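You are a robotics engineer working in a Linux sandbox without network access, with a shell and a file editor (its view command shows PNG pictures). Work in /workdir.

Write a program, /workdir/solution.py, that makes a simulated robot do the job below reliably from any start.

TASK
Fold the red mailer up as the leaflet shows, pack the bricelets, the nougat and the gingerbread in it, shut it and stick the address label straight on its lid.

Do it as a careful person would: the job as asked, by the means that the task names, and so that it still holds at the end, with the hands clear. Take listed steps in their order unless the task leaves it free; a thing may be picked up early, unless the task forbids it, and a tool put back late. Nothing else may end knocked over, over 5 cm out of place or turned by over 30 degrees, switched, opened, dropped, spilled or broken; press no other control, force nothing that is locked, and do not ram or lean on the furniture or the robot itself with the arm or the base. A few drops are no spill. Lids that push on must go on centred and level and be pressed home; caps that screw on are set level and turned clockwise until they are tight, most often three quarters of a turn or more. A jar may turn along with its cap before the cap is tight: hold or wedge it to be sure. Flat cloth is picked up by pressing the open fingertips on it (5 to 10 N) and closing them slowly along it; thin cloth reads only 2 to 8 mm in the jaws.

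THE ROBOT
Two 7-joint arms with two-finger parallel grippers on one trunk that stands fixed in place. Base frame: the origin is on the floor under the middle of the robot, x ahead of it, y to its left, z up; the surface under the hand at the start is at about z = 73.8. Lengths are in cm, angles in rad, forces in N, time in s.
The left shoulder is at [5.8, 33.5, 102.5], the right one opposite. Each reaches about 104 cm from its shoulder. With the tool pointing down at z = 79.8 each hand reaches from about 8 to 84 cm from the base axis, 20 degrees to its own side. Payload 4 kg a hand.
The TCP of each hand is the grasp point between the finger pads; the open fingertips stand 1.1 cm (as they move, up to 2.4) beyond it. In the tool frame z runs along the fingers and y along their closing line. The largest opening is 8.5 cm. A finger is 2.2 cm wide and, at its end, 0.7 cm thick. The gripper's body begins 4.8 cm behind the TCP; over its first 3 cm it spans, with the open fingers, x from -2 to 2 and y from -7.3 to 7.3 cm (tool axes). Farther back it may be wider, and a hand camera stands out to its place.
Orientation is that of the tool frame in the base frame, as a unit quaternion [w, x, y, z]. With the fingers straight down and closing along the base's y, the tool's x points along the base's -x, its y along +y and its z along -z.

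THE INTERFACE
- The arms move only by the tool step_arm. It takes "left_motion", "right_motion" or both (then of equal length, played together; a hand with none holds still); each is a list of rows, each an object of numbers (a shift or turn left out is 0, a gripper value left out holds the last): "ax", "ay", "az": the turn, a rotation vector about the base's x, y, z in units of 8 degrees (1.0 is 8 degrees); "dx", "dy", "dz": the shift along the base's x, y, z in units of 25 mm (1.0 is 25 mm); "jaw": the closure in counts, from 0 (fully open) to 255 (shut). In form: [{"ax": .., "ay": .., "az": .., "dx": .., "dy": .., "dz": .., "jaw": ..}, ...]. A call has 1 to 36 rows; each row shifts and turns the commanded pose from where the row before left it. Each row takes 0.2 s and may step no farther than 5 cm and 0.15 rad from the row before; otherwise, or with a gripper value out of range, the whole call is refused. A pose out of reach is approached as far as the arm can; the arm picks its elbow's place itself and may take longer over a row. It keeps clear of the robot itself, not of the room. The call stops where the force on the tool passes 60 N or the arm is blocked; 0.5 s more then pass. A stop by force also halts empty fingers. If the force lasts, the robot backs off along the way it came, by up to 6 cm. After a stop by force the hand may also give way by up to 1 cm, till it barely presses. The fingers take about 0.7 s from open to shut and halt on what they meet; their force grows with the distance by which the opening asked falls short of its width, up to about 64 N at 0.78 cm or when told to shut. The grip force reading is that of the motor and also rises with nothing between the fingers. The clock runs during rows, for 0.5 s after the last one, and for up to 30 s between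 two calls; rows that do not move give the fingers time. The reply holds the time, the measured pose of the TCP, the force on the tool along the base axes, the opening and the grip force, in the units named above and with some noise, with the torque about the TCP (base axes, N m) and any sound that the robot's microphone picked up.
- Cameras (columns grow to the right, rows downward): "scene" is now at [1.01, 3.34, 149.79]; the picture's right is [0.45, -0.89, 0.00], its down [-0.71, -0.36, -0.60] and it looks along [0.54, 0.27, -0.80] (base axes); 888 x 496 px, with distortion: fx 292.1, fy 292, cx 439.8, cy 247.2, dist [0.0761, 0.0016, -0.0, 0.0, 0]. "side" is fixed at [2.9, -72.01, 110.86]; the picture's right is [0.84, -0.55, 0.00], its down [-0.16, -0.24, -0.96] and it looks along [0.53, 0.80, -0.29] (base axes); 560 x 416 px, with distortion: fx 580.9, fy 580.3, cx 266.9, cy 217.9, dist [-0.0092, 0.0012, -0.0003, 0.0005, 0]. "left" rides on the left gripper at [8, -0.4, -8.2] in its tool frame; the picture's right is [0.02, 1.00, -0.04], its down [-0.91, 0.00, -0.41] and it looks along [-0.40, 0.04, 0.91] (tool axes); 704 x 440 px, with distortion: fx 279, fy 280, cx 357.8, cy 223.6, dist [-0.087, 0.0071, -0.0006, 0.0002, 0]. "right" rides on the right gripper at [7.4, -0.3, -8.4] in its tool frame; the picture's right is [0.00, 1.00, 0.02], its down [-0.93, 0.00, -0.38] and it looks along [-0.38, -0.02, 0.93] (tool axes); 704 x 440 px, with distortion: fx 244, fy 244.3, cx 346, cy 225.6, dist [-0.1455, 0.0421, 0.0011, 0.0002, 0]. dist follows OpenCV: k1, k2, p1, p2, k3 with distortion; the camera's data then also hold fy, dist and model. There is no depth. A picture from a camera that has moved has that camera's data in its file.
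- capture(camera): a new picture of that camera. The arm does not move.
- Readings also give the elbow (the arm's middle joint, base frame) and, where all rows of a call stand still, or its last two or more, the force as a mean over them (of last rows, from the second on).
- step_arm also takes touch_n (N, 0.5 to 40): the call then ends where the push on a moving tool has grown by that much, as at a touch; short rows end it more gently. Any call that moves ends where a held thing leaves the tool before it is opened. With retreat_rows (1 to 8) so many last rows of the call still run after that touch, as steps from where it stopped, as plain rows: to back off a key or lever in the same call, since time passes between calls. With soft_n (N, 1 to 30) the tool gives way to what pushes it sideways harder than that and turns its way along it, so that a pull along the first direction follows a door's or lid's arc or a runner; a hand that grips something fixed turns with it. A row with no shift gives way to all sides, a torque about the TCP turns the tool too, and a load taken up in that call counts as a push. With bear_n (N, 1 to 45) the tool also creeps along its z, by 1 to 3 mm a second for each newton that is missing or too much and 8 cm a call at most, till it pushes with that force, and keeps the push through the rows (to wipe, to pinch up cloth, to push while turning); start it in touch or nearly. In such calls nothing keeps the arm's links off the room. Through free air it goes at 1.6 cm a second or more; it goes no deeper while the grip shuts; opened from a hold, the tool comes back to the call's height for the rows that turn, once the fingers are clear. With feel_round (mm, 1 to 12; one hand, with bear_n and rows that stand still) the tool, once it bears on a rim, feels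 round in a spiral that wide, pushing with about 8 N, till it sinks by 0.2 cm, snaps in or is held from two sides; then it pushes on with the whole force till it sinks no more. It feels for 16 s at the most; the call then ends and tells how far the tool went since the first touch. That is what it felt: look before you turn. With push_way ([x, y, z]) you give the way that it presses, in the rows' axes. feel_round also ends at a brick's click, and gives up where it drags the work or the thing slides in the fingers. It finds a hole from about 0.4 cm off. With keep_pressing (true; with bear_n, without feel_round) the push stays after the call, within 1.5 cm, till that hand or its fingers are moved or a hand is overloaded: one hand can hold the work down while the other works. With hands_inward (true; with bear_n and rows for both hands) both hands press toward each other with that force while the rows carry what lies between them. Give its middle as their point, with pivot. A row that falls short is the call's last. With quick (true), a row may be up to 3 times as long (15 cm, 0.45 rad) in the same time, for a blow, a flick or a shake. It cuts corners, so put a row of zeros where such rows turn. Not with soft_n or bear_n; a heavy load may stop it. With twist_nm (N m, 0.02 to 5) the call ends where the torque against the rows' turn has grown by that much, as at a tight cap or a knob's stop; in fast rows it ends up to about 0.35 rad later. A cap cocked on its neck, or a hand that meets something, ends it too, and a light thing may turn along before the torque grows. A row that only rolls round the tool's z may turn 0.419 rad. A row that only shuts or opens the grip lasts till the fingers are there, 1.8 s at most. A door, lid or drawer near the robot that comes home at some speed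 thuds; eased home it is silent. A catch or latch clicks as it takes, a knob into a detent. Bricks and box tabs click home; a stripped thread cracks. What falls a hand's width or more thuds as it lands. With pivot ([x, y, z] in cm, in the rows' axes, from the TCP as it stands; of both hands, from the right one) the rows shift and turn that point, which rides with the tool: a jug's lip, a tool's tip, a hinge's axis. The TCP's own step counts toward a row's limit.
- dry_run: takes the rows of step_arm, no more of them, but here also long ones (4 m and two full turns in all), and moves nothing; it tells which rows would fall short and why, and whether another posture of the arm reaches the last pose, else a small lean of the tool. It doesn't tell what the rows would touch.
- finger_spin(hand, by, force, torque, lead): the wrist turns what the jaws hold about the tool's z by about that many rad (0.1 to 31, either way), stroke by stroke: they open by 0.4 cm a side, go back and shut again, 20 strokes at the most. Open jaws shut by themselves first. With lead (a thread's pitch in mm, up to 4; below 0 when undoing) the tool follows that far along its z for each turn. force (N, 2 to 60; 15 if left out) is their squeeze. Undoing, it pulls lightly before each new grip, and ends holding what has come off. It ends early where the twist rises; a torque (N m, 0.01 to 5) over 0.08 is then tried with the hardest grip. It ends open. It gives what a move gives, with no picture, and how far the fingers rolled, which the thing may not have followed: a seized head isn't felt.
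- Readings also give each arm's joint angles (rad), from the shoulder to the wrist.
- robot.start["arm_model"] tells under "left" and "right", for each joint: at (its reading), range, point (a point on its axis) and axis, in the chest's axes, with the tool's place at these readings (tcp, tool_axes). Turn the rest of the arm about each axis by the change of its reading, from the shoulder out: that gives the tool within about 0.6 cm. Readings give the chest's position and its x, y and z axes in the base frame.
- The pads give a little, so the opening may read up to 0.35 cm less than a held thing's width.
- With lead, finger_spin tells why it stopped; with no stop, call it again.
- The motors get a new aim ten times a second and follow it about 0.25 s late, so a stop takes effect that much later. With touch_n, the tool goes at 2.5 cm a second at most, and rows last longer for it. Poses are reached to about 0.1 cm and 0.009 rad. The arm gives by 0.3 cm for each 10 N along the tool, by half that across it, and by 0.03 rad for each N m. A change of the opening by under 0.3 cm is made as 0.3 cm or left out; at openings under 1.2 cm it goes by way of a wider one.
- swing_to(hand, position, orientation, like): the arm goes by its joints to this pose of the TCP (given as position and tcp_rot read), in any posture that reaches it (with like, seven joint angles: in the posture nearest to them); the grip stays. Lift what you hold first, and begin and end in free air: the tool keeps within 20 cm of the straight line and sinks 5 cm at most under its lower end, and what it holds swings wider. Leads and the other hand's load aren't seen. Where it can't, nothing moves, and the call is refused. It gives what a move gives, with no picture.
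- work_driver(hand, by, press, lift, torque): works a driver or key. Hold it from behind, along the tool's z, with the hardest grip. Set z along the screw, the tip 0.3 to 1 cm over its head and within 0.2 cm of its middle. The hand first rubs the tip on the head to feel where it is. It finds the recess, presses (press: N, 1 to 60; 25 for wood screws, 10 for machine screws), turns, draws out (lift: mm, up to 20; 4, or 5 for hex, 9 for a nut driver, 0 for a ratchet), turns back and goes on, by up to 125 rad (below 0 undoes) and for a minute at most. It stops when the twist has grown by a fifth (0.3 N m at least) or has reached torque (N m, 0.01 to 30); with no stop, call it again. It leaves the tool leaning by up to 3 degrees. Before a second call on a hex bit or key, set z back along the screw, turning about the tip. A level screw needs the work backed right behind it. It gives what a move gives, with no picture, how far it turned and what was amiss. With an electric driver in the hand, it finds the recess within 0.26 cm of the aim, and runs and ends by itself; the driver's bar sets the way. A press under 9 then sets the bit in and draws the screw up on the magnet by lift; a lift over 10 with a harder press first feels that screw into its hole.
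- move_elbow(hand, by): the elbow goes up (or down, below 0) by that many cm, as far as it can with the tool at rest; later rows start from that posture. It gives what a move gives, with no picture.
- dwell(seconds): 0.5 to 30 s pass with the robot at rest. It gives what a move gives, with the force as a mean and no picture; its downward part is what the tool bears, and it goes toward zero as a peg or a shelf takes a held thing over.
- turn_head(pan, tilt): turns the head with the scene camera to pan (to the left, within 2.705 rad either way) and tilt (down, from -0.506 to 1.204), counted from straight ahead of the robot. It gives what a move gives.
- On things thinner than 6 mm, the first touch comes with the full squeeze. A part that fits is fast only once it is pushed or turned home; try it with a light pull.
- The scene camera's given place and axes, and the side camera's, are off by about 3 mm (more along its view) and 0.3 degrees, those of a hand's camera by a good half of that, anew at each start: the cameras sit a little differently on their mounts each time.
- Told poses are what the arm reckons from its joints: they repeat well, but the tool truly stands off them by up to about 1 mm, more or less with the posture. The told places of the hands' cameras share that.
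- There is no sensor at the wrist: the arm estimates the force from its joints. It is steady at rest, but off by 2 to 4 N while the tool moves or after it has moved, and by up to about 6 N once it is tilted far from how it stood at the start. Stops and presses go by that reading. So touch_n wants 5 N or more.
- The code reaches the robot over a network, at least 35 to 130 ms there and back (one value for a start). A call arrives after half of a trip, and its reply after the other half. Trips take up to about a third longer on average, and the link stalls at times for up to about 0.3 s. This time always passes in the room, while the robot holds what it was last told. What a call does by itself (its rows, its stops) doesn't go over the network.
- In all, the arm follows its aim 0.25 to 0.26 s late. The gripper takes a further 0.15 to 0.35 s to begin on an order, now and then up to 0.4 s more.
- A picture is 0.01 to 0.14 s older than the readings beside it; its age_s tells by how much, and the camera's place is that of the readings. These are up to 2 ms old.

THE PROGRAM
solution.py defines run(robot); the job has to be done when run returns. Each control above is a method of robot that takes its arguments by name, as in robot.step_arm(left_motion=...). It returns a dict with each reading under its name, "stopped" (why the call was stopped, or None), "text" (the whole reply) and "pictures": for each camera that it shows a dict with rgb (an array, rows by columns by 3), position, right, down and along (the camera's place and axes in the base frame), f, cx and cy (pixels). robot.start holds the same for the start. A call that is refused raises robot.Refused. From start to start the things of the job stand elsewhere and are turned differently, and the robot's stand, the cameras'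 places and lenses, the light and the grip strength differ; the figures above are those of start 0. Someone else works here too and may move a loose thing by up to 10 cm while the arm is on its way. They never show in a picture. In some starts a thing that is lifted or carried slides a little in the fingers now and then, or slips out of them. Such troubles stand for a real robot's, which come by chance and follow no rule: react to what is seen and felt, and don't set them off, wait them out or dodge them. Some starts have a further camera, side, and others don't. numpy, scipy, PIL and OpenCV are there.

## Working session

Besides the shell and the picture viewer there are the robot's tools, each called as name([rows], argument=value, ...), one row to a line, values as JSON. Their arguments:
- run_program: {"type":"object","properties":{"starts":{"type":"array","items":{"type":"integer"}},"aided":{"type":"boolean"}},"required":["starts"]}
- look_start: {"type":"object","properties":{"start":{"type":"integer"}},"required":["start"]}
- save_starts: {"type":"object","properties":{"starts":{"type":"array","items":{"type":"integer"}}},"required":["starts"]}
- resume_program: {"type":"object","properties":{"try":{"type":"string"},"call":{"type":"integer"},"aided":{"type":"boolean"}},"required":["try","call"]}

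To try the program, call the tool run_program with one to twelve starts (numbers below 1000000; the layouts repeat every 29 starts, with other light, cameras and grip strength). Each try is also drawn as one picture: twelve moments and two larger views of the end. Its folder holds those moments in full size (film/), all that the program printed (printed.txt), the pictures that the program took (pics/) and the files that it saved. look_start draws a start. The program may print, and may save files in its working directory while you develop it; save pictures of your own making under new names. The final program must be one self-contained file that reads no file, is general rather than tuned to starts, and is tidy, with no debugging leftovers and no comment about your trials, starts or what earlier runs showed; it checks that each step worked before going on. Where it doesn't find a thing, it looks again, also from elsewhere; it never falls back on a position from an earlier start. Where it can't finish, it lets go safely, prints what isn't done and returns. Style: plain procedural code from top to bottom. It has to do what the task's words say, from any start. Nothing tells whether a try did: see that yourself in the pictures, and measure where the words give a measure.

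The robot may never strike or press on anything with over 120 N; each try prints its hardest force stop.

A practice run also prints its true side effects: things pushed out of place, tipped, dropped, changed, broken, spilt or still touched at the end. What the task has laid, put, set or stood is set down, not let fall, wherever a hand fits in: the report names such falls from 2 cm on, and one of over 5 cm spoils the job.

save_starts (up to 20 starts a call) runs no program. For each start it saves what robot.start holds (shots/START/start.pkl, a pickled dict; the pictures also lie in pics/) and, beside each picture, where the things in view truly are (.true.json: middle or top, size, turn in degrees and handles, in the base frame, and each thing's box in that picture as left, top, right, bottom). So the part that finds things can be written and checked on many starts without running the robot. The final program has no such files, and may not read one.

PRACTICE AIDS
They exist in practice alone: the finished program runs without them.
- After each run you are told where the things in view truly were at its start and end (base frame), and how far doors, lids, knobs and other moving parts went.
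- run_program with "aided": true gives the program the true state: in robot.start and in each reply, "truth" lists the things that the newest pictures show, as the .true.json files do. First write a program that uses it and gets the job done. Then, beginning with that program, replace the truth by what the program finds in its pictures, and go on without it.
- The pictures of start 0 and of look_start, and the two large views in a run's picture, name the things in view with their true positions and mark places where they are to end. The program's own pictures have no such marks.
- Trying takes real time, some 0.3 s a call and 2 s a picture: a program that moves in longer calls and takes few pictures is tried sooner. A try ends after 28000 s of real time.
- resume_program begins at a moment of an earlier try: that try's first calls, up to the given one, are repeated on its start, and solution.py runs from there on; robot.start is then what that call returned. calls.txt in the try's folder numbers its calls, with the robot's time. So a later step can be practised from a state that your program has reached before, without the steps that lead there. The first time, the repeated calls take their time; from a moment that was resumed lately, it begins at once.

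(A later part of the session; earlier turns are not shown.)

View /workdir/v/a.png

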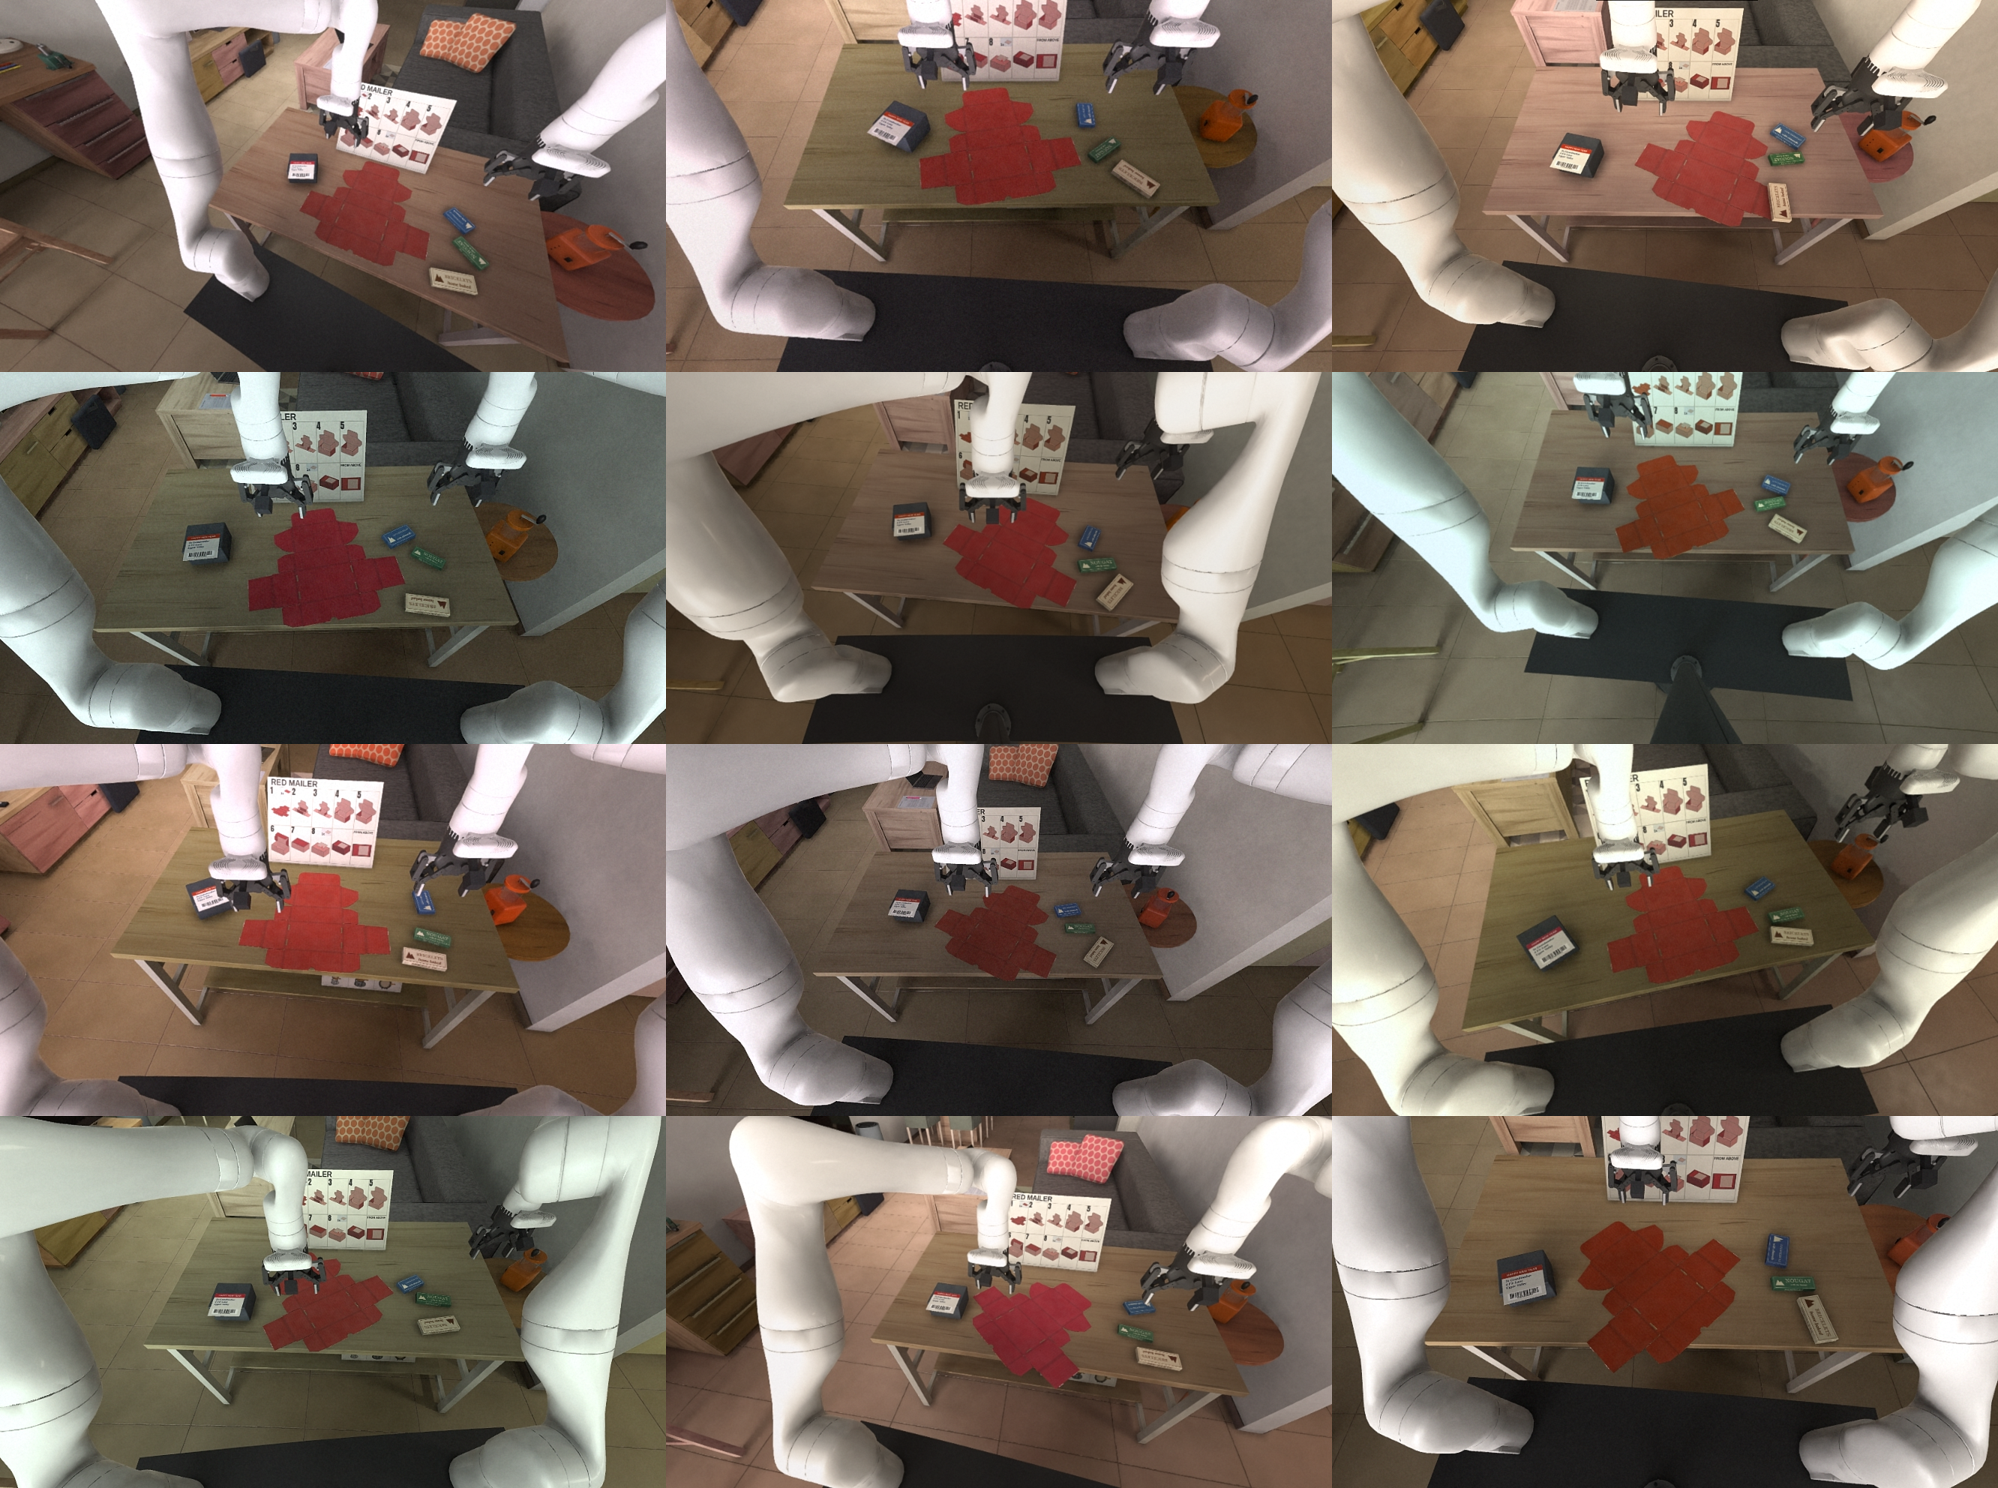

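```bash
cd /workdir; cat > dev/lib0.py <<'E'
import numpy as np, cv2, json, pickle
from scipy.spatial.transform import Rotation as Rot, Slerp
S={}
def q2R(q): return Rot.from_quat([q[1],q[2],q[3],q[0]]).as_matrix()
def R2q(R):
    q=Rot.from_matrix(R).as_quat(); return [q[3],q[0],q[1],q[2]]
def unit(v):
    v=np.array(v,float); return v/np.linalg.norm(v)
def frame(z,y):
    z=unit(z); y=np.array(y,float); y=unit(y-z*(y@z)); return np.stack([np.cross(y,z),y,z],1)
def init(robot):
    S['robot']=robot; S['r']=robot.start
    S['cmd']={h:pose(h) for h in ('left','right')}
def pose(h):
    r=S['r']; return np.array(r[h+'_position'],float), q2R(r[h+'_tcp_rot'])
def go(h,p,R=None,jaw=None,step=4.5,astep=0.14,**kw):
    p0,R0=pose(h)
    if R is None: R=R0
    p=np.array(p,float)
    rv=Rot.from_matrix(R@R0.T).as_rotvec()
    n=max(1,int(np.ceil(np.linalg.norm(p-p0)/step)),int(np.ceil(np.linalg.norm(rv)/astep)))
    d=(p-p0)/n/2.5; a=np.degrees(rv)/n/8
    row=dict(dx=d[0],dy=d[1],dz=d[2],ax=a[0],ay=a[1],az=a[2])
    if jaw is not None: row['jaw']=jaw
    while n>0:
        k=min(n,36); n-=k
        S['r']=S['robot'].step_arm(**{h+'_motion':[row]*k},**kw)
        if S['r']['stopped']: print('stopped',S['r']['stopped']); break
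    return S['r']
def cap(c):
    S['r']=S['robot'].capture(camera=c); return S['r']['pictures'][c]
E
cat dev/lib0.py > solution.py; cat >> solution.py <<'E'
def run(robot):
    init(robot)
    r=go('right',[50,-35,104])
    print(r['text']); print(r.keys(), r['pictures'].keys())
    R=frame([1,0,-1.2],[0,1,0])
    go('left',[58,13,103],R); cap('left')
    go('left',[66,13,97],R); cap('left')
    for y in (22,13,4):
      for z,x in ((97,76),(87,73)):
        go('left',[x,y,z],R); cap('left')
    go('left',[60,13,103],R)
    R=frame([-0.4,0,-0.91],[0,1,0])
    go('left',[50,11,105],R); cap('left')
    print(S['r']['text'])
    for t in S['r']['truth']: print(t)
    go('left',[40,20,84],R); cap('left')
    for t in S['r']['truth']: print(t)
    go('left',[40,0,84],R); cap('left')
    for t in S['r']['truth']: print(t)
    go('left',[64,11,84],R); cap('left')
    for t in S['r']['truth']: print(t)
    go('left',[46,26,80],R); cap('left')
E
```

```text
(no output)
```

run_program(starts=[0], aided=true)

```text
start 0: the program crashed; ended at 3 s after 3 calls; force stops 0; side effects: none; picture: runs/002_start0/film.png
truly, at the start (base frame, cm): red mailer middle [41.3, 10.6, 73.9], turned -86.0 degrees; bricelets middle [34.7, -22.1, 74.6], turned -73.0 degrees; red mailer inside top [41.7, 10.7, 74.0], turned -86.0 degrees; nougat middle [46.8, -25.9, 74.6], turned 56.0 degrees; gingerbread middle [57.8, -21.2, 74.6], turned 56.0 degrees; address label middle [48.0, 40.5, 81.3], turned -64.0 degrees; red mailer left back ear middle [49.8, 22.9, 73.9], turned to 0.0 degrees (shut 90.0, open 0.0); red mailer left outer wall middle [40.4, 23.6, 73.9], turned to -0.0 degrees (shut 90.0, open 0.0); red mailer left wall top middle [40.2, 27.4, 73.9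], turned to 0.0 degrees (shut 90.0, open 0.0); red mailer left lid wing middle [59.4, 23.1, 73.9], turned to 0.0 degrees (shut 90.0, open 0.0); red mailer left inner wall middle [40.0, 31.1, 73.9], turned to 0.0 degrees (shut 90.0, open 0.0); label feeder middle [51.4, 42.2, 77.5], turned -64.0 degrees; red mailer back wall middle [50.7, 11.2, 73.9], turned to -0.0 degrees (shut 90.0, open 0.0); red mailer right inner wall middle [42.6, -9.9, 73.9], turned to 0.0 degrees (shut 90.0, open 0.0); red mailer lid middle [60.0, 11.8, 73.9], turned to 0.0 degrees (shut 90.0, open 0.0); red mailer right wall top middle [42.4, -6.1, 73.9], turned to 0.0 degrees (shut 90.0, open 0.0)
truly, at the end (base frame, cm): red mailer middle [41.3, 10.6, 73.9], turned -86.0 degrees; bricelets middle [34.7, -22.1, 74.6], turned -73.0 degrees; red mailer inside top [41.7, 10.7, 74.0], turned -86.0 degrees; nougat middle [46.8, -25.9, 74.6], turned 56.0 degrees; gingerbread middle [57.8, -21.2, 74.6], turned 56.0 degrees; address label middle [48.0, 40.5, 81.3], turned -64.0 degrees; red mailer lid middle [60.0, 11.8, 73.9], turned to 0.0 degrees (shut 90.0, open 0.0); red mailer back wall middle [50.7, 11.2, 73.9], turned to -0.0 degrees (shut 90.0, open 0.0); red mailer left lid wing middle [59.4, 23.1, 73.9], turned to 0.0 degrees (shut 90.0, open 0.0); red mailer tuck flap middle [69.0, 12.4, 73.9], turned to -0.0 degrees (shut 90.0, open 0.0); red mailer right lid wing middle [60.8, 0.6, 73.9], turned to 0.0 degrees (shut 90.0, open 0.0); red mailer left back ear middle [49.8, 22.9, 73.9], turned to 0.0 degrees (shut 90.0, open 0.0); mailer leaflet middle [83.3, 16.3, 87.0], turned -85.0 degrees; red mailer right back ear middle [51.3, -0.5, 73.9], turned to 0.0 degrees (shut 90.0,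 open 0.0); red mailer left outer wall middle [40.4, 23.6, 73.9], turned to -0.0 degrees (shut 90.0, open 0.0); red mailer right outer wall middle [42.1, -2.3, 73.9], turned to -0.0 degrees (shut 90.0, open 0.0)
truly, parts that move: red mailer left back ear turns from 90 (shut) to 0 (open) degrees: 0 at the start, 0 to 0 on the way, 0 at the end; red mailer left outer wall turns from 90 (shut) to 0 (open) degrees: -0 at the start, -0 to -0 on the way, -0 at the end; red mailer left wall top turns from 90 (shut) to 0 (open) degrees: 0 at the start, 0 to 0 on the way, 0 at the end; red mailer left lid wing turns from 90 (shut) to 0 (open) degrees: 0 at the start, 0 to 0 on the way, 0 at the end; red mailer left inner wall turns from 90 (shut) to 0 (open) degrees: 0 at the start, 0 to 0 on the way, 0 at the end; red mailer back wall turns from 90 (shut) to 0 (open) degrees: -0 at the start, -0 to -0 on the way, -0 at the end; red mailer right inner wall turns from 90 (shut) to 0 (open) degrees: 0 at the start, 0 to 0 on the way, 0 at the end; red mailer lid turns from 90 (shut) to 0 (open) degrees: 0 at the start, 0 to 0 on the way, 0 at the end
t: 1.4
left_position: [48.88, 23.75, 103.73]
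left_tcp_rot: [0.0, -0.001, 1.0, 0.0]
left_contact_force: [0.0, 0.3, 0.4]
left_torque: [-0.01, 0.07, 0.04]
left_finger_gap: 8.51
left_grip_force: 0.0
left_joint angles: [-0.326, 0.438, -0.815, 1.473, 0.319, 1.37, 2.634]
left_elbow: [22.32, 39.29, 140.79]
right_position: [49.96, -35.07, 104.0]
right_tcp_rot: [0.0, -0.001, 1.0, 0.002]
right_contact_force: [2.0, -0.7, 1.5]
right_torque: [0.07, 0.28, 0.01]
right_finger_gap: 8.51
right_grip_force: 0.1
right_joint angles: [-0.654, 0.482, -0.949, 1.459, 0.387, 1.4, 2.838]
right_elbow: [20.61, -45.21, 140.01]
right joints allow a turn about the tool's z of: [6.283, -0.873]
chest position: [0.0, -0.02, 102.48]
chest axes: [[1.0, 0.0, 0.0], [0.0, 1.0, 0.0], [0.0, 0.0, 1.0]]
head pan, tilt: [0.468, 0.927]
dict_keys(['stopped', 'text', 't', 'left_position', 'left_tcp_rot', 'left_contact_force', 'left_torque', 'left_finger_gap', 'left_grip_force', 'left_joint angles', 'left_elbow', 'right_position', 'right_tcp_rot', 'right_contact_force', 'right_torque', 'right_finger_gap', 'right_grip_force', 'right_joint angles', 'right_elbow', "right joints allow a turn about the tool's z of", 'chest position', 'chest axes', 'head pan, tilt', 'truth', 'pictures']) dict_keys([])
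Traceback (most recent call last):
  File "solution.py", line 38, in run
    go('left',[66,13,97],R); cap('left')
    ~~^^^^^^^^^^^^^^^^^^^^^
  File "solution.py", line 17, in go
    p0,R0=pose(h)
          ~~~~^^^
  File "solution.py", line 15, in pose
    r=S['r']; return np.array(r[h+'_position'],float), q2R(r[h+'_tcp_rot'])
                              ~^^^^^^^^^^^^^^^
KeyError: 'left_position'
```

```bash
cd /workdir; python3 - <<'E'
for f in ('dev/lib0.py','solution.py'):
    s=open(f).read()
    s=s.replace("S['r']=S['robot'].capture(camera=c); return S['r']['pictures'][c]","r=S['robot'].capture(camera=c); S['r']={**S['r'],**r}; return r['pictures'][c]")
    open(f,'w').write(s)
s=open('solution.py').read()
s=s.replace("    r=go('right',[50,-35,104])\n    print(r['text']); print(r.keys(), r['pictures'].keys())","    r=go('right',[50,-35,104]); T={}")
s=s.replace("for t in S['r']['truth']: print(t)","T.update({t['name']:t for t in S['r']['truth']})")
s+="    json.dump(T,open('T.json','w'))\n"
open('solution.py','w').write(s)
E
```

```text
(no output)
```

run_program(starts=[0], aided=true)

```text
start 0: the program ran to its end; ended at 29 s after 28 calls; force stops 0; side effects: none; picture: runs/003_start0/film.png
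truly, at the start (base frame, cm): red mailer middle [41.3, 10.6, 73.9], turned -86.0 degrees; bricelets middle [34.7, -22.1, 74.6], turned -73.0 degrees; red mailer inside top [41.7, 10.7, 74.0], turned -86.0 degrees; nougat middle [46.8, -25.9, 74.6], turned 56.0 degrees; gingerbread middle [57.8, -21.2, 74.6], turned 56.0 degrees; address label middle [48.0, 40.5, 81.3], turned -64.0 degrees; red mailer left back ear middle [49.8, 22.9, 73.9], turned to 0.0 degrees (shut 90.0, open 0.0); red mailer left outer wall middle [40.4, 23.6, 73.9], turned to -0.0 degrees (shut 90.0, open 0.0); red mailer left wall top middle [40.2, 27.4, 73.9], turned to 0.0 degrees (shut 90.0, open 0.0); red mailer left lid wing middle [59.4, 23.1, 73.9], turned to 0.0 degrees (shut 90.0, open 0.0); red mailer left inner wall middle [40.0, 31.1, 73.9], turned to 0.0 degrees (shut 90.0, open 0.0); label feeder middle [51.4, 42.2, 77.5], turned -64.0 degrees; red mailer back wall middle [50.7, 11.2, 73.9], turned to -0.0 degrees (shut 90.0, open 0.0); red mailer right inner wall middle [42.6, -9.9, 73.9], turned to 0.0 degrees (shut 90.0, open 0.0); red mailer lid middle [60.0, 11.8, 73.9], turned to 0.0 degrees (shut 90.0, open 0.0); red mailer right wall top middle [42.4, -6.1, 73.9], turned to 0.0 degrees (shut 90.0, open 0.0)
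truly, at the end (base frame, cm): red mailer middle [41.3, 10.6, 73.9], turned -86.0 degrees; bricelets middle [34.7, -22.1, 74.6], turned -73.0 degrees; red mailer inside top [41.7, 10.7, 74.0], turned -86.0 degrees; nougat middle [46.8, -25.9, 74.6], turned 56.0 degrees; gingerbread middle [57.8, -21.2, 74.6], turned 56.0 degrees; address label middle [48.0, 40.5, 81.3], turned -64.0 degrees; red mailer left back ear middle [49.8, 22.9, 73.9], turned to 0.0 degrees (shut 90.0, open 0.0); red mailer left wall top middle [40.2, 27.4, 73.9], turned to 0.0 degrees (shut 90.0, open 0.0); red mailer left outer wall middle [40.4, 23.6, 73.9], turned to -0.0 degrees (shut 90.0, open 0.0); red mailer left inner wall middle [40.0, 31.1, 73.9], turned to 0.0 degrees (shut 90.0, open 0.0); red mailer left lid wing middle [59.4, 23.1, 73.9], turned to 0.0 degrees (shut 90.0, open 0.0); red mailer back wall middle [50.7, 11.2, 73.9], turned to -0.0 degrees (shut 90.0, open 0.0); red mailer left front ear middle [31.3, 21.7, 73.9], turned to -0.0 degrees (shut 90.0, open 0.0); label feeder middle [51.4, 42.2, 77.5], turned -64.0 degrees; red mailer lid middle [60.0, 11.8, 73.9], turned to 0.0 degrees (shut 90.0, open 0.0); red mailer front wall middle [31.9, 10.0, 73.9], turned to 0.0 degrees (shut 90.0, open 0.0)
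truly, parts that move: red mailer left back ear turns from 90 (shut) to 0 (open) degrees: 0 at the start, 0 to 0 on the way, 0 at the end; red mailer left outer wall turns from 90 (shut) to 0 (open) degrees: -0 at the start, -0 to -0 on the way, -0 at the end; red mailer left wall top turns from 90 (shut) to 0 (open) degrees: 0 at the start, 0 to 0 on the way, 0 at the end; red mailer left lid wing turns from 90 (shut) to 0 (open) degrees: 0 at the start, 0 to 0 on the way, 0 at the end; red mailer left inner wall turns from 90 (shut) to 0 (open) degrees: 0 at the start, 0 to 0 on the way, 0 at the end; red mailer back wall turns from 90 (shut) to 0 (open) degrees: -0 at the start, -0 to -0 on the way, -0 at the end; red mailer right inner wall turns from 90 (shut) to 0 (open) degrees: 0 at the start, 0 to 0 on the way, 0 at the end; red mailer lid turns from 90 (shut) to 0 (open) degrees: 0 at the start, 0 to 0 on the way, 0 at the end
taken
```

```bash
cd /workdir; ls runs/003_start0 runs/003_start0/*/ | head -90; cat runs/003_start0/calls.txt | head -5; python3 -c "
import json
for t in json.load(open('runs/003_start0/T.json')).values():
    t.pop('box',0);print(t)"
```

```text
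runs/003_start0:
T.json
calls.txt
film
film.png
pics
printed.txt
solution.py

runs/003_start0/film/:
00_0s.png
01_7s.png
02_7s.png
03_12s.png
04_12s.png
05_17s.png
06_17s.png
07_23s.png
08_23s.png
09_29s.png
10_29s.png
11_29s.png

runs/003_start0/pics/:
000_left.json
000_left.png
000_right.json
000_right.png
000_scene.json
000_scene.png
000_side.json
000_side.png
003_left.json
003_left.png
005_left.json
005_left.png
008_left.json
008_left.png
010_left.json
010_left.png
012_left.json
012_left.png
015_left.json
015_left.png
017_left.json
017_left.png
019_left.json
019_left.png
023_left.json
023_left.png
025_left.json
025_left.png
028_left.json
028_left.png
030_left.json
030_left.png
033_left.json
033_left.png
1 1.4 s step_arm
2 3.1 s step_arm
3 3.3 s capture
4 4.5 s step_arm
5 4.6 s capture
{'name': 'red mailer', 'centre': [41.3, 10.6, 73.9], 'size': [18.6, 11.7, 0.2], 'yaw': -86.0, 'tilt': 0, 'foot_top_z': [73.8, 74.0]}
{'name': 'bricelets', 'centre': [34.7, -22.1, 74.6], 'size': [12.5, 5.2, 1.7], 'yaw': -73.0, 'tilt': 0, 'foot_top_z': [73.8, 75.5]}
{'name': 'red mailer inside', 'top': [41.7, 10.7, 74.0], 'size': [14.7, 9.1], 'yaw': -86.0}
{'name': 'nougat', 'centre': [46.8, -25.9, 74.6], 'size': [11.0, 3.8, 1.6], 'yaw': 56.0, 'tilt': 0, 'foot_top_z': [73.8, 75.4]}
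{'name': 'gingerbread', 'centre': [57.8, -21.2, 74.6], 'size': [9.5, 5.2, 1.6], 'yaw': 56.0, 'tilt': 0, 'foot_top_z': [73.8, 75.4]}
{'name': 'address label', 'centre': [48.0, 40.5, 81.3], 'size': [10.0, 9.1, 0.0], 'yaw': -64.0, 'tilt': 0, 'foot_top_z': [81.2, 81.4]}
{'name': 'red mailer back wall', 'centre': [50.7, 11.2, 73.9], 'moves': 'turns', 'axis': [0.06, -1.0, 0.0], 'pivot': [47.1, 11.0, 73.9], 'now': -0.0, 'shut_open': [90.0, 0.0]}
{'name': 'red mailer lid', 'centre': [60.0, 11.8, 73.9], 'moves': 'turns', 'axis': [0.06, -1.0, 0.0], 'pivot': [54.3, 11.5, 73.9], 'now': 0.0, 'shut_open': [90.0, 0.0]}
{'name': 'red mailer right back ear', 'centre': [51.3, -0.5, 73.9], 'handles': [[51.1, -2.5, 73.9]], 'moves': 'turns', 'axis': [-1.0, -0.06, 0.0], 'pivot': [51.4, 2.2, 73.9], 'now': 0.0, 'shut_open': [90.0, 0.0]}
{'name': 'red mailer left back ear', 'centre': [49.8, 22.9, 73.9], 'handles': [[49.3, 24.9, 73.9]], 'moves': 'turns', 'axis': [1.0, 0.06, 0.0], 'pivot': [50.2, 20.3, 73.9], 'now': 0.0, 'shut_open': [90.0, 0.0]}
{'name': 'red mailer right lid wing', 'centre': [60.8, 0.6, 73.9], 'handles': [[62.1, -2.1, 73.9]], 'moves': 'turns', 'axis': [-1.0, -0.06, 0.0], 'pivot': [60.5, 3.4, 73.9], 'now': 0.0, 'shut_open': [90.0, 0.0]}
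{'name': 'red mailer left lid wing', 'centre': [59.4, 23.1, 73.9], 'handles': [[60.3, 26.0, 73.9]], 'moves': 'turns', 'axis': [1.0, 0.06, 0.0], 'pivot': [59.4, 20.3, 73.9], 'now': 0.0, 'shut_open': [90.0, 0.0]}
{'name': 'red mailer right outer wall', 'centre': [42.1, -2.3, 73.9], 'moves': 'turns', 'axis': [-1.0, -0.06, 0.0], 'pivot': [41.9, 1.3, 73.9], 'now': -0.0, 'shut_open': [90.0, 0.0]}
{'name': 'red mailer left outer wall', 'centre': [40.4, 23.6, 73.9], 'moves': 'turns', 'axis': [1.0, 0.06, 0.0], 'pivot': [40.7, 19.9, 73.9], 'now': -0.0, 'shut_open': [90.0, 0.0]}
{'name': 'red mailer front wall', 'centre': [31.9, 10.0, 73.9], 'moves': 'turns', 'axis': [-0.06, 1.0, 0.0], 'pivot': [35.4, 10.3, 73.9], 'now': 0.0, 'shut_open': [90.0, 0.0]}
{'name': 'red mailer right wall top', 'centre': [42.4, -6.1, 73.9], 'moves': 'turns', 'axis': [-1.0, -0.06, 0.0], 'pivot': [42.4, -5.9, 73.9], 'now': 0.0, 'shut_open': [90.0, 0.0]}
{'name': 'red mailer left wall top', 'centre': [40.2, 27.4, 73.9], 'moves': 'turns', 'axis': [1.0, 0.06, 0.0], 'pivot': [40.2, 27.1, 73.9], 'now': 0.0, 'shut_open': [90.0, 0.0]}
{'name': 'red mailer left front ear', 'centre': [31.3, 21.7, 73.9], 'handles': [[31.5, 23.8, 73.9]], 'moves': 'turns', 'axis': [1.0, 0.06, 0.0], 'pivot': [31.2, 19.1, 73.9], 'now': -0.0, 'shut_open': [90.0, 0.0]}
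{'name': 'red mailer left inner wall', 'centre': [40.0, 31.1, 73.9], 'handles': [[39.8, 33.9, 73.9]], 'moves': 'turns', 'axis': [1.0, 0.06, 0.0], 'pivot': [40.2, 27.6, 73.9], 'now': 0.0, 'shut_open': [90.0, 0.0]}
{'name': 'red mailer right front ear', 'centre': [32.8, -1.6, 73.9], 'handles': [[33.3, -3.7, 73.9]], 'moves': 'turns', 'axis': [-1.0, -0.06, 0.0], 'pivot': [32.4, 1.0, 73.9], 'now': -0.0, 'shut_open': [90.0, 0.0]}
{'name': 'red mailer right inner wall', 'centre': [42.6, -9.9, 73.9], 'handles': [[42.8, -12.7, 73.9]], 'moves': 'turns', 'axis': [-1.0, -0.06, 0.0], 'pivot': [42.4, -6.3, 73.9], 'now': 0.0, 'shut_open': [90.0, 0.0]}
{'name': 'red mailer tuck flap', 'centre': [69.0, 12.4, 73.9], 'handles': [[71.5, 12.6, 73.9]], 'moves': 'turns', 'axis': [0.06, -1.0, 0.0], 'pivot': [65.7, 12.2, 73.9], 'now': -0.0, 'shut_open': [90.0, 0.0]}
{'name': 'mailer leaflet', 'centre': [83.3, 16.3, 87.0], 'size': [42.0, 19.3, 26.5], 'yaw': -85.0, 'tilt': 0, 'foot_top_z': [73.8, 100.3]}
```

View /workdir/runs/003_start0/film.png

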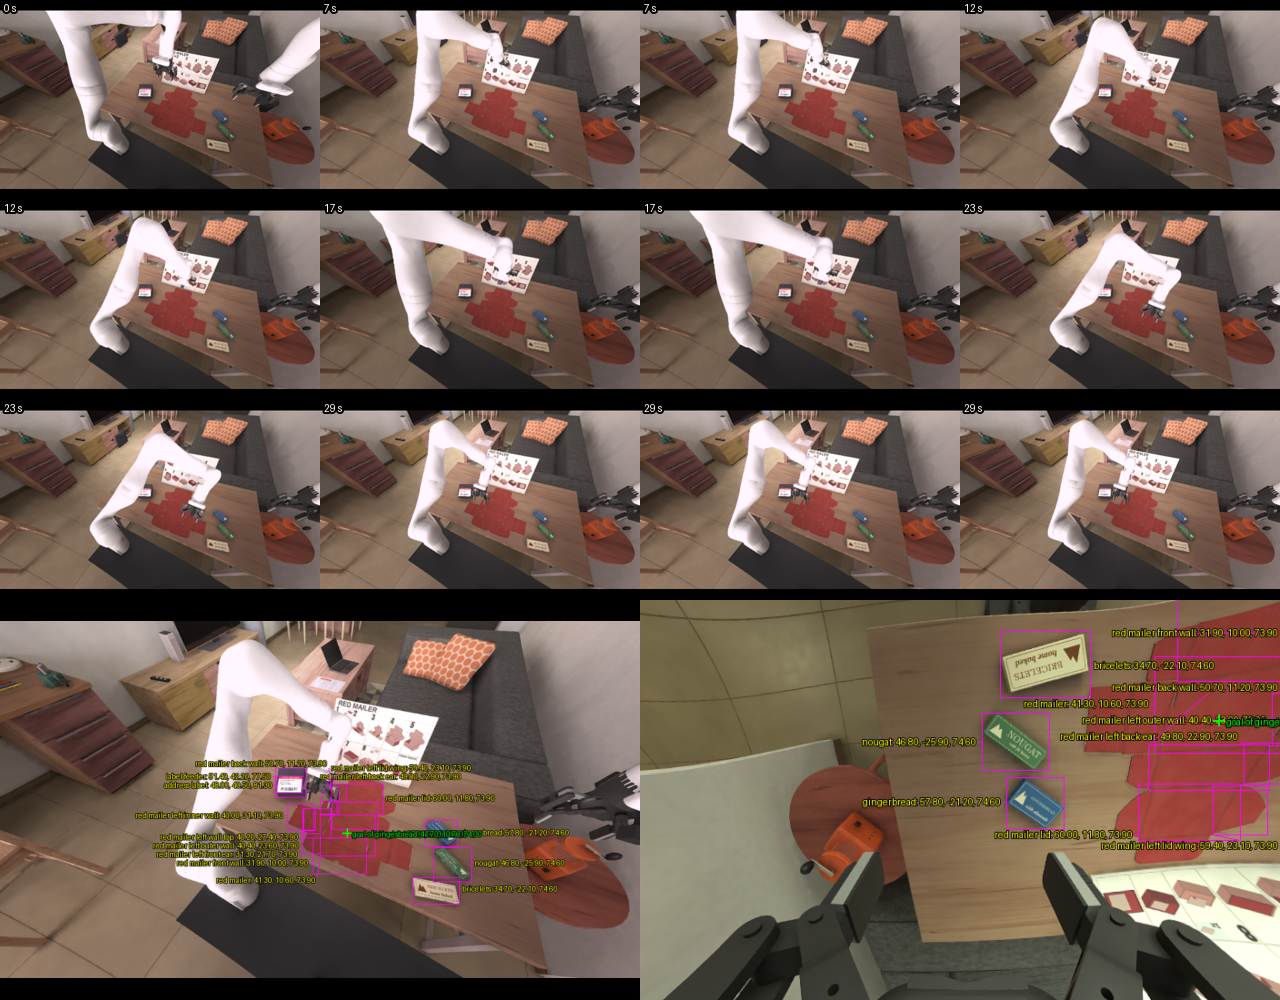

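```bash
cd /workdir; cat > dev/mont.py <<'E'
import sys
from PIL import Image, ImageDraw
# usage: mont.py out cols scale rot files...
out,cols,scale,rot=sys.argv[1],int(sys.argv[2]),float(sys.argv[3]),int(sys.argv[4])
ims=[]
for f in sys.argv[5:]:
    m=Image.open(f).convert('RGB')
    if rot and ('left' in f or 'right' in f): m=m.rotate(180)
    m=m.resize((int(m.width*scale),int(m.height*scale)),Image.LANCZOS)
    ImageDraw.Draw(m).text((3,3),f.split('/')[-1],fill=(255,255,0)); ims.append(m)
w=max(m.width for m in ims);h=max(m.height for m in ims)
W=Image.new('RGB',(w*cols,h*((len(ims)+cols-1)//cols)))
for i,m in enumerate(ims): W.paste(m,(w*(i%cols),h*(i//cols)))
W.save(out)
E
P=runs/003_start0/pics; python3 dev/mont.py v/a.png 2 1.3 1 $P/005_left.png $P/008_left.png $P/010_left.png $P/012_left.png $P/015_left.png $P/019_left.png
```

```text
(no output)
```

View /workdir/v/a.png

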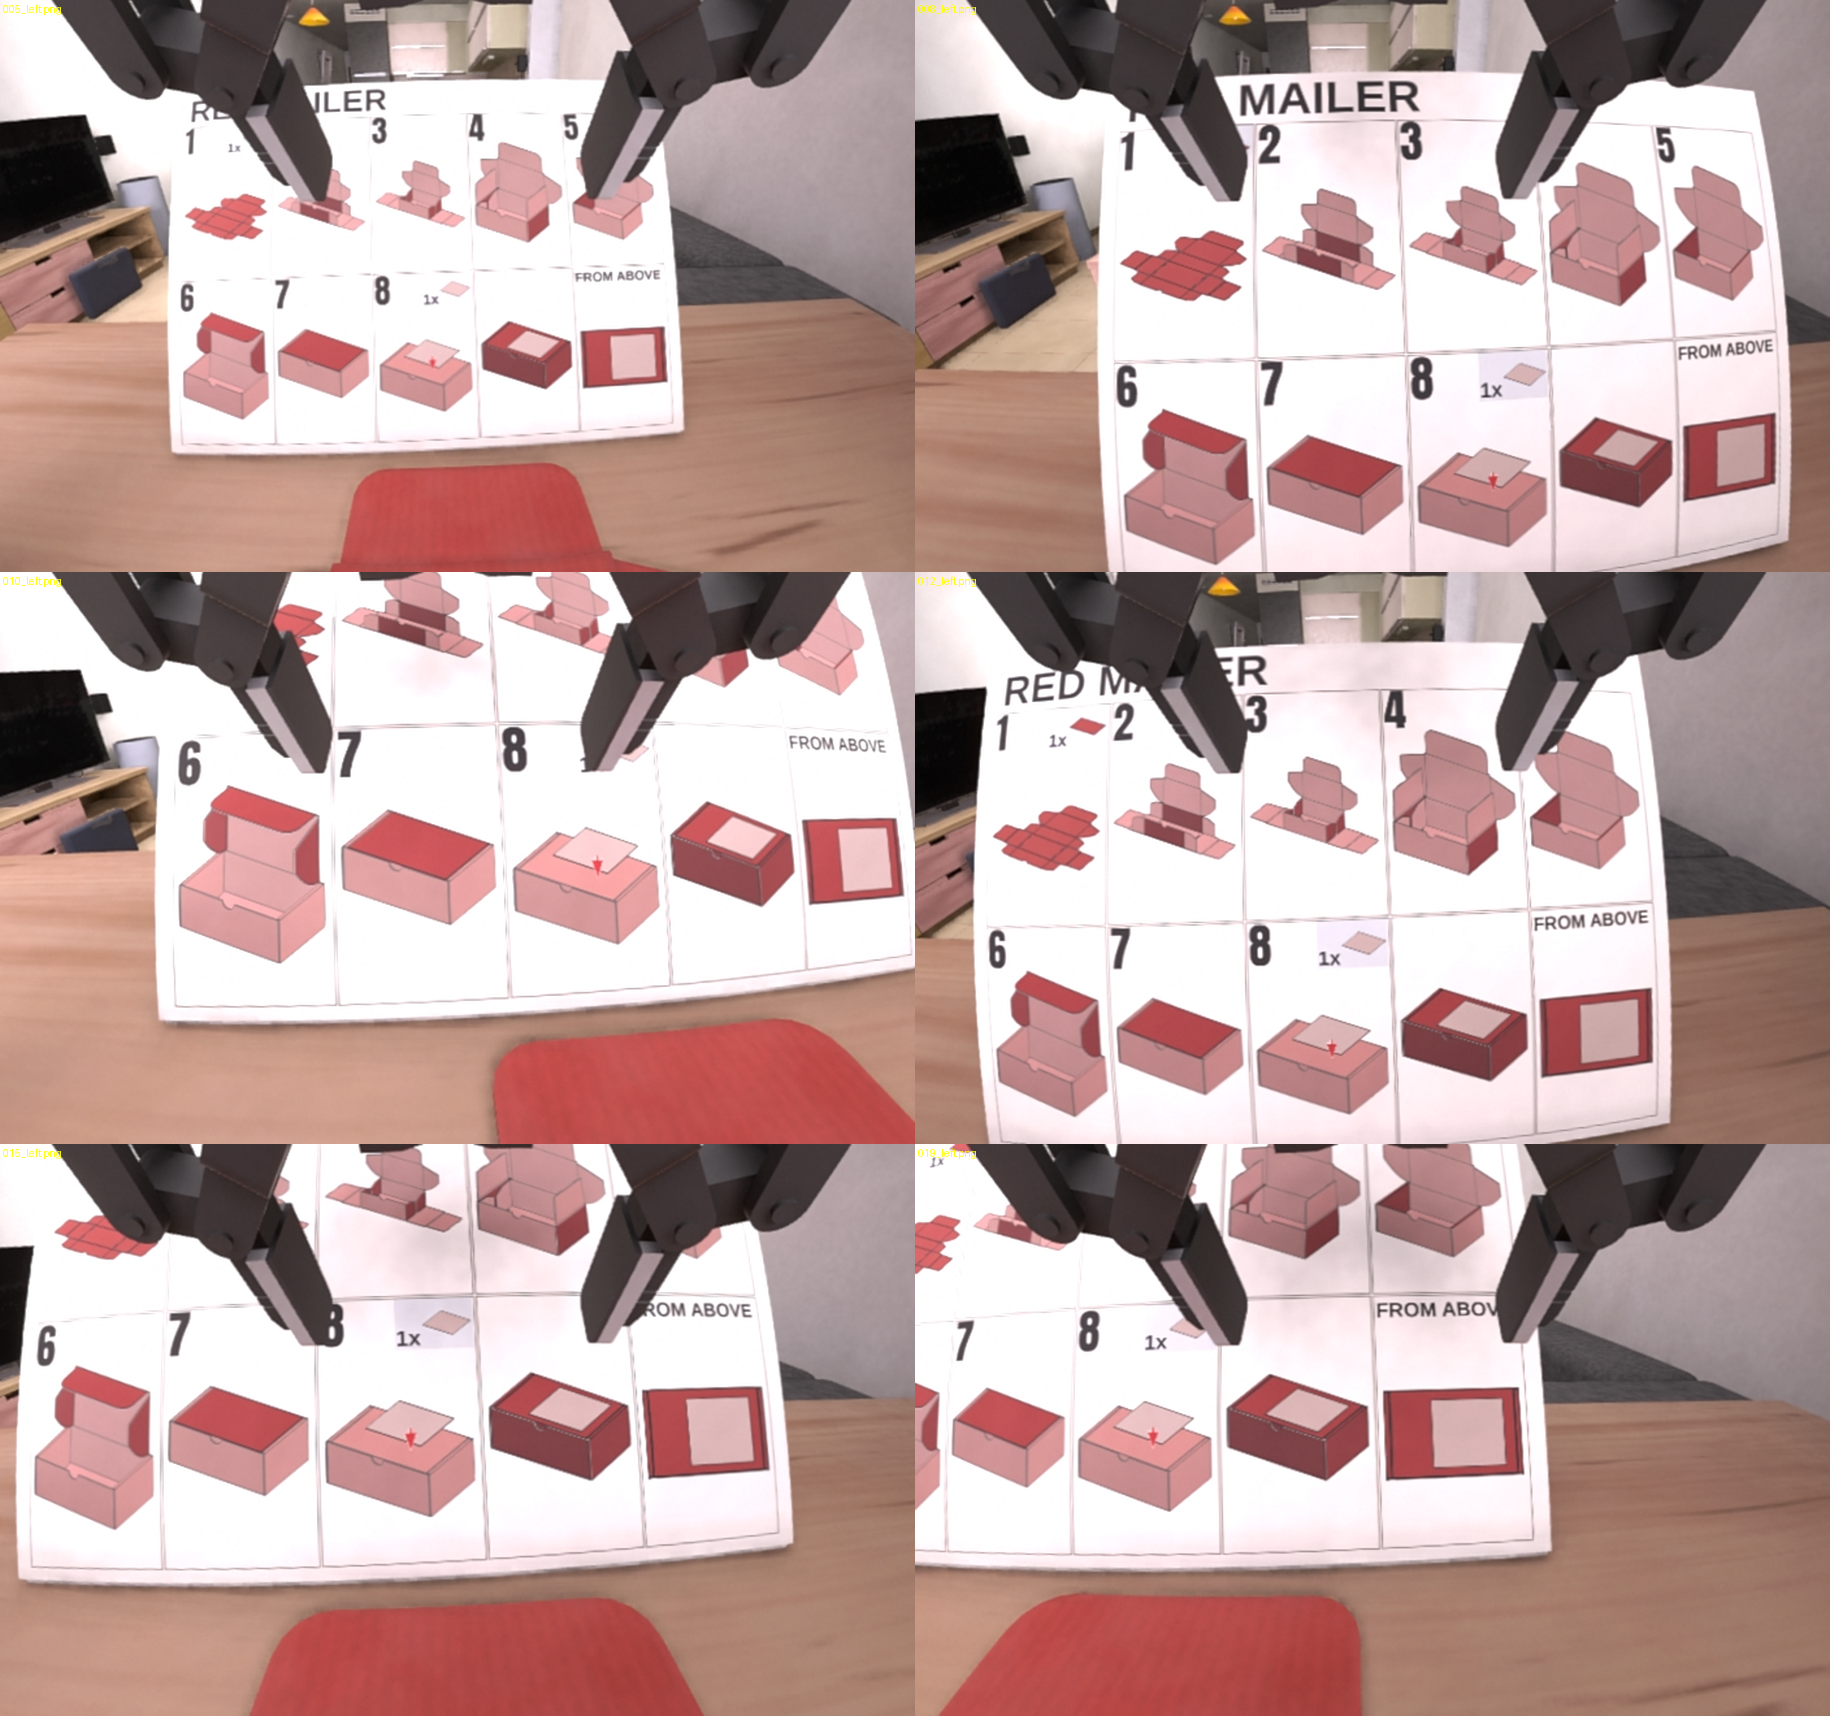

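```bash
cd /workdir; cat > dev/rect.py <<'E'
import numpy as np, cv2, json
def load(f):
    c=json.load(open(f[:-4]+'.json')); c={k:(np.array(v) if isinstance(v,list) else v) for k,v in c.items()}
    c['rgb']=cv2.imread(f)[:,:,::-1].copy(); return c
def project(c,P):
    d=np.asarray(P,float)-c['position']; z=d@c['along']; x=d@c['right']/z; y=d@c['down']/z
    k1,k2,p1,p2,k3=c.get('dist',np.zeros(5)); r=x*x+y*y; g=1+r*(k1+r*(k2+r*k3))
    u=x*g+2*p1*x*y+p2*(r+2*x*x); v=y*g+p1*(r+2*y*y)+2*p2*x*y
    return np.stack([c['cx']+c['f']*u,c['cy']+c.get('fy',c['f'])*v],-1)
E
python3 - <<'E'
import sys; sys.path.insert(0,'/workdir/dev')
from rect import *
c=load('/workdir/runs/003_start0/pics/023_left.png')
a=np.radians(3.65); o=np.array([41.27,10.62,74.0]); ex=np.array([np.sin(a),-np.cos(a),0]); ey=np.array([np.cos(a),np.sin(a),0])
s=24
u=(np.arange(54*s)/s-27); v=34-np.arange(50*s)/s
U,V=np.meshgrid(u,v); P=o+U[...,None]*ex+V[...,None]*ey
m=project(c,P).astype(np.float32); im=cv2.remap(c['rgb'],m[...,0],m[...,1],cv2.INTER_CUBIC)[:,:,::-1].copy()
for x in range(-25,26,5):
    for y in range(-15,34,5):
        p=(int((x+27)*s),int((34-y)*s)); cv2.drawMarker(im,p,(255,255,0),0,6); cv2.putText(im,f'{x},{y}',p,0,0.3,(255,255,255))
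cv2.imwrite('/workdir/v/b.png',im)
E
P=runs/003_start0/pics; python3 dev/mont.py v/a.png 2 1.1 1 $P/025_left.png $P/028_left.png $P/030_left.png $P/033_left.png
```

```text
(no output)
```

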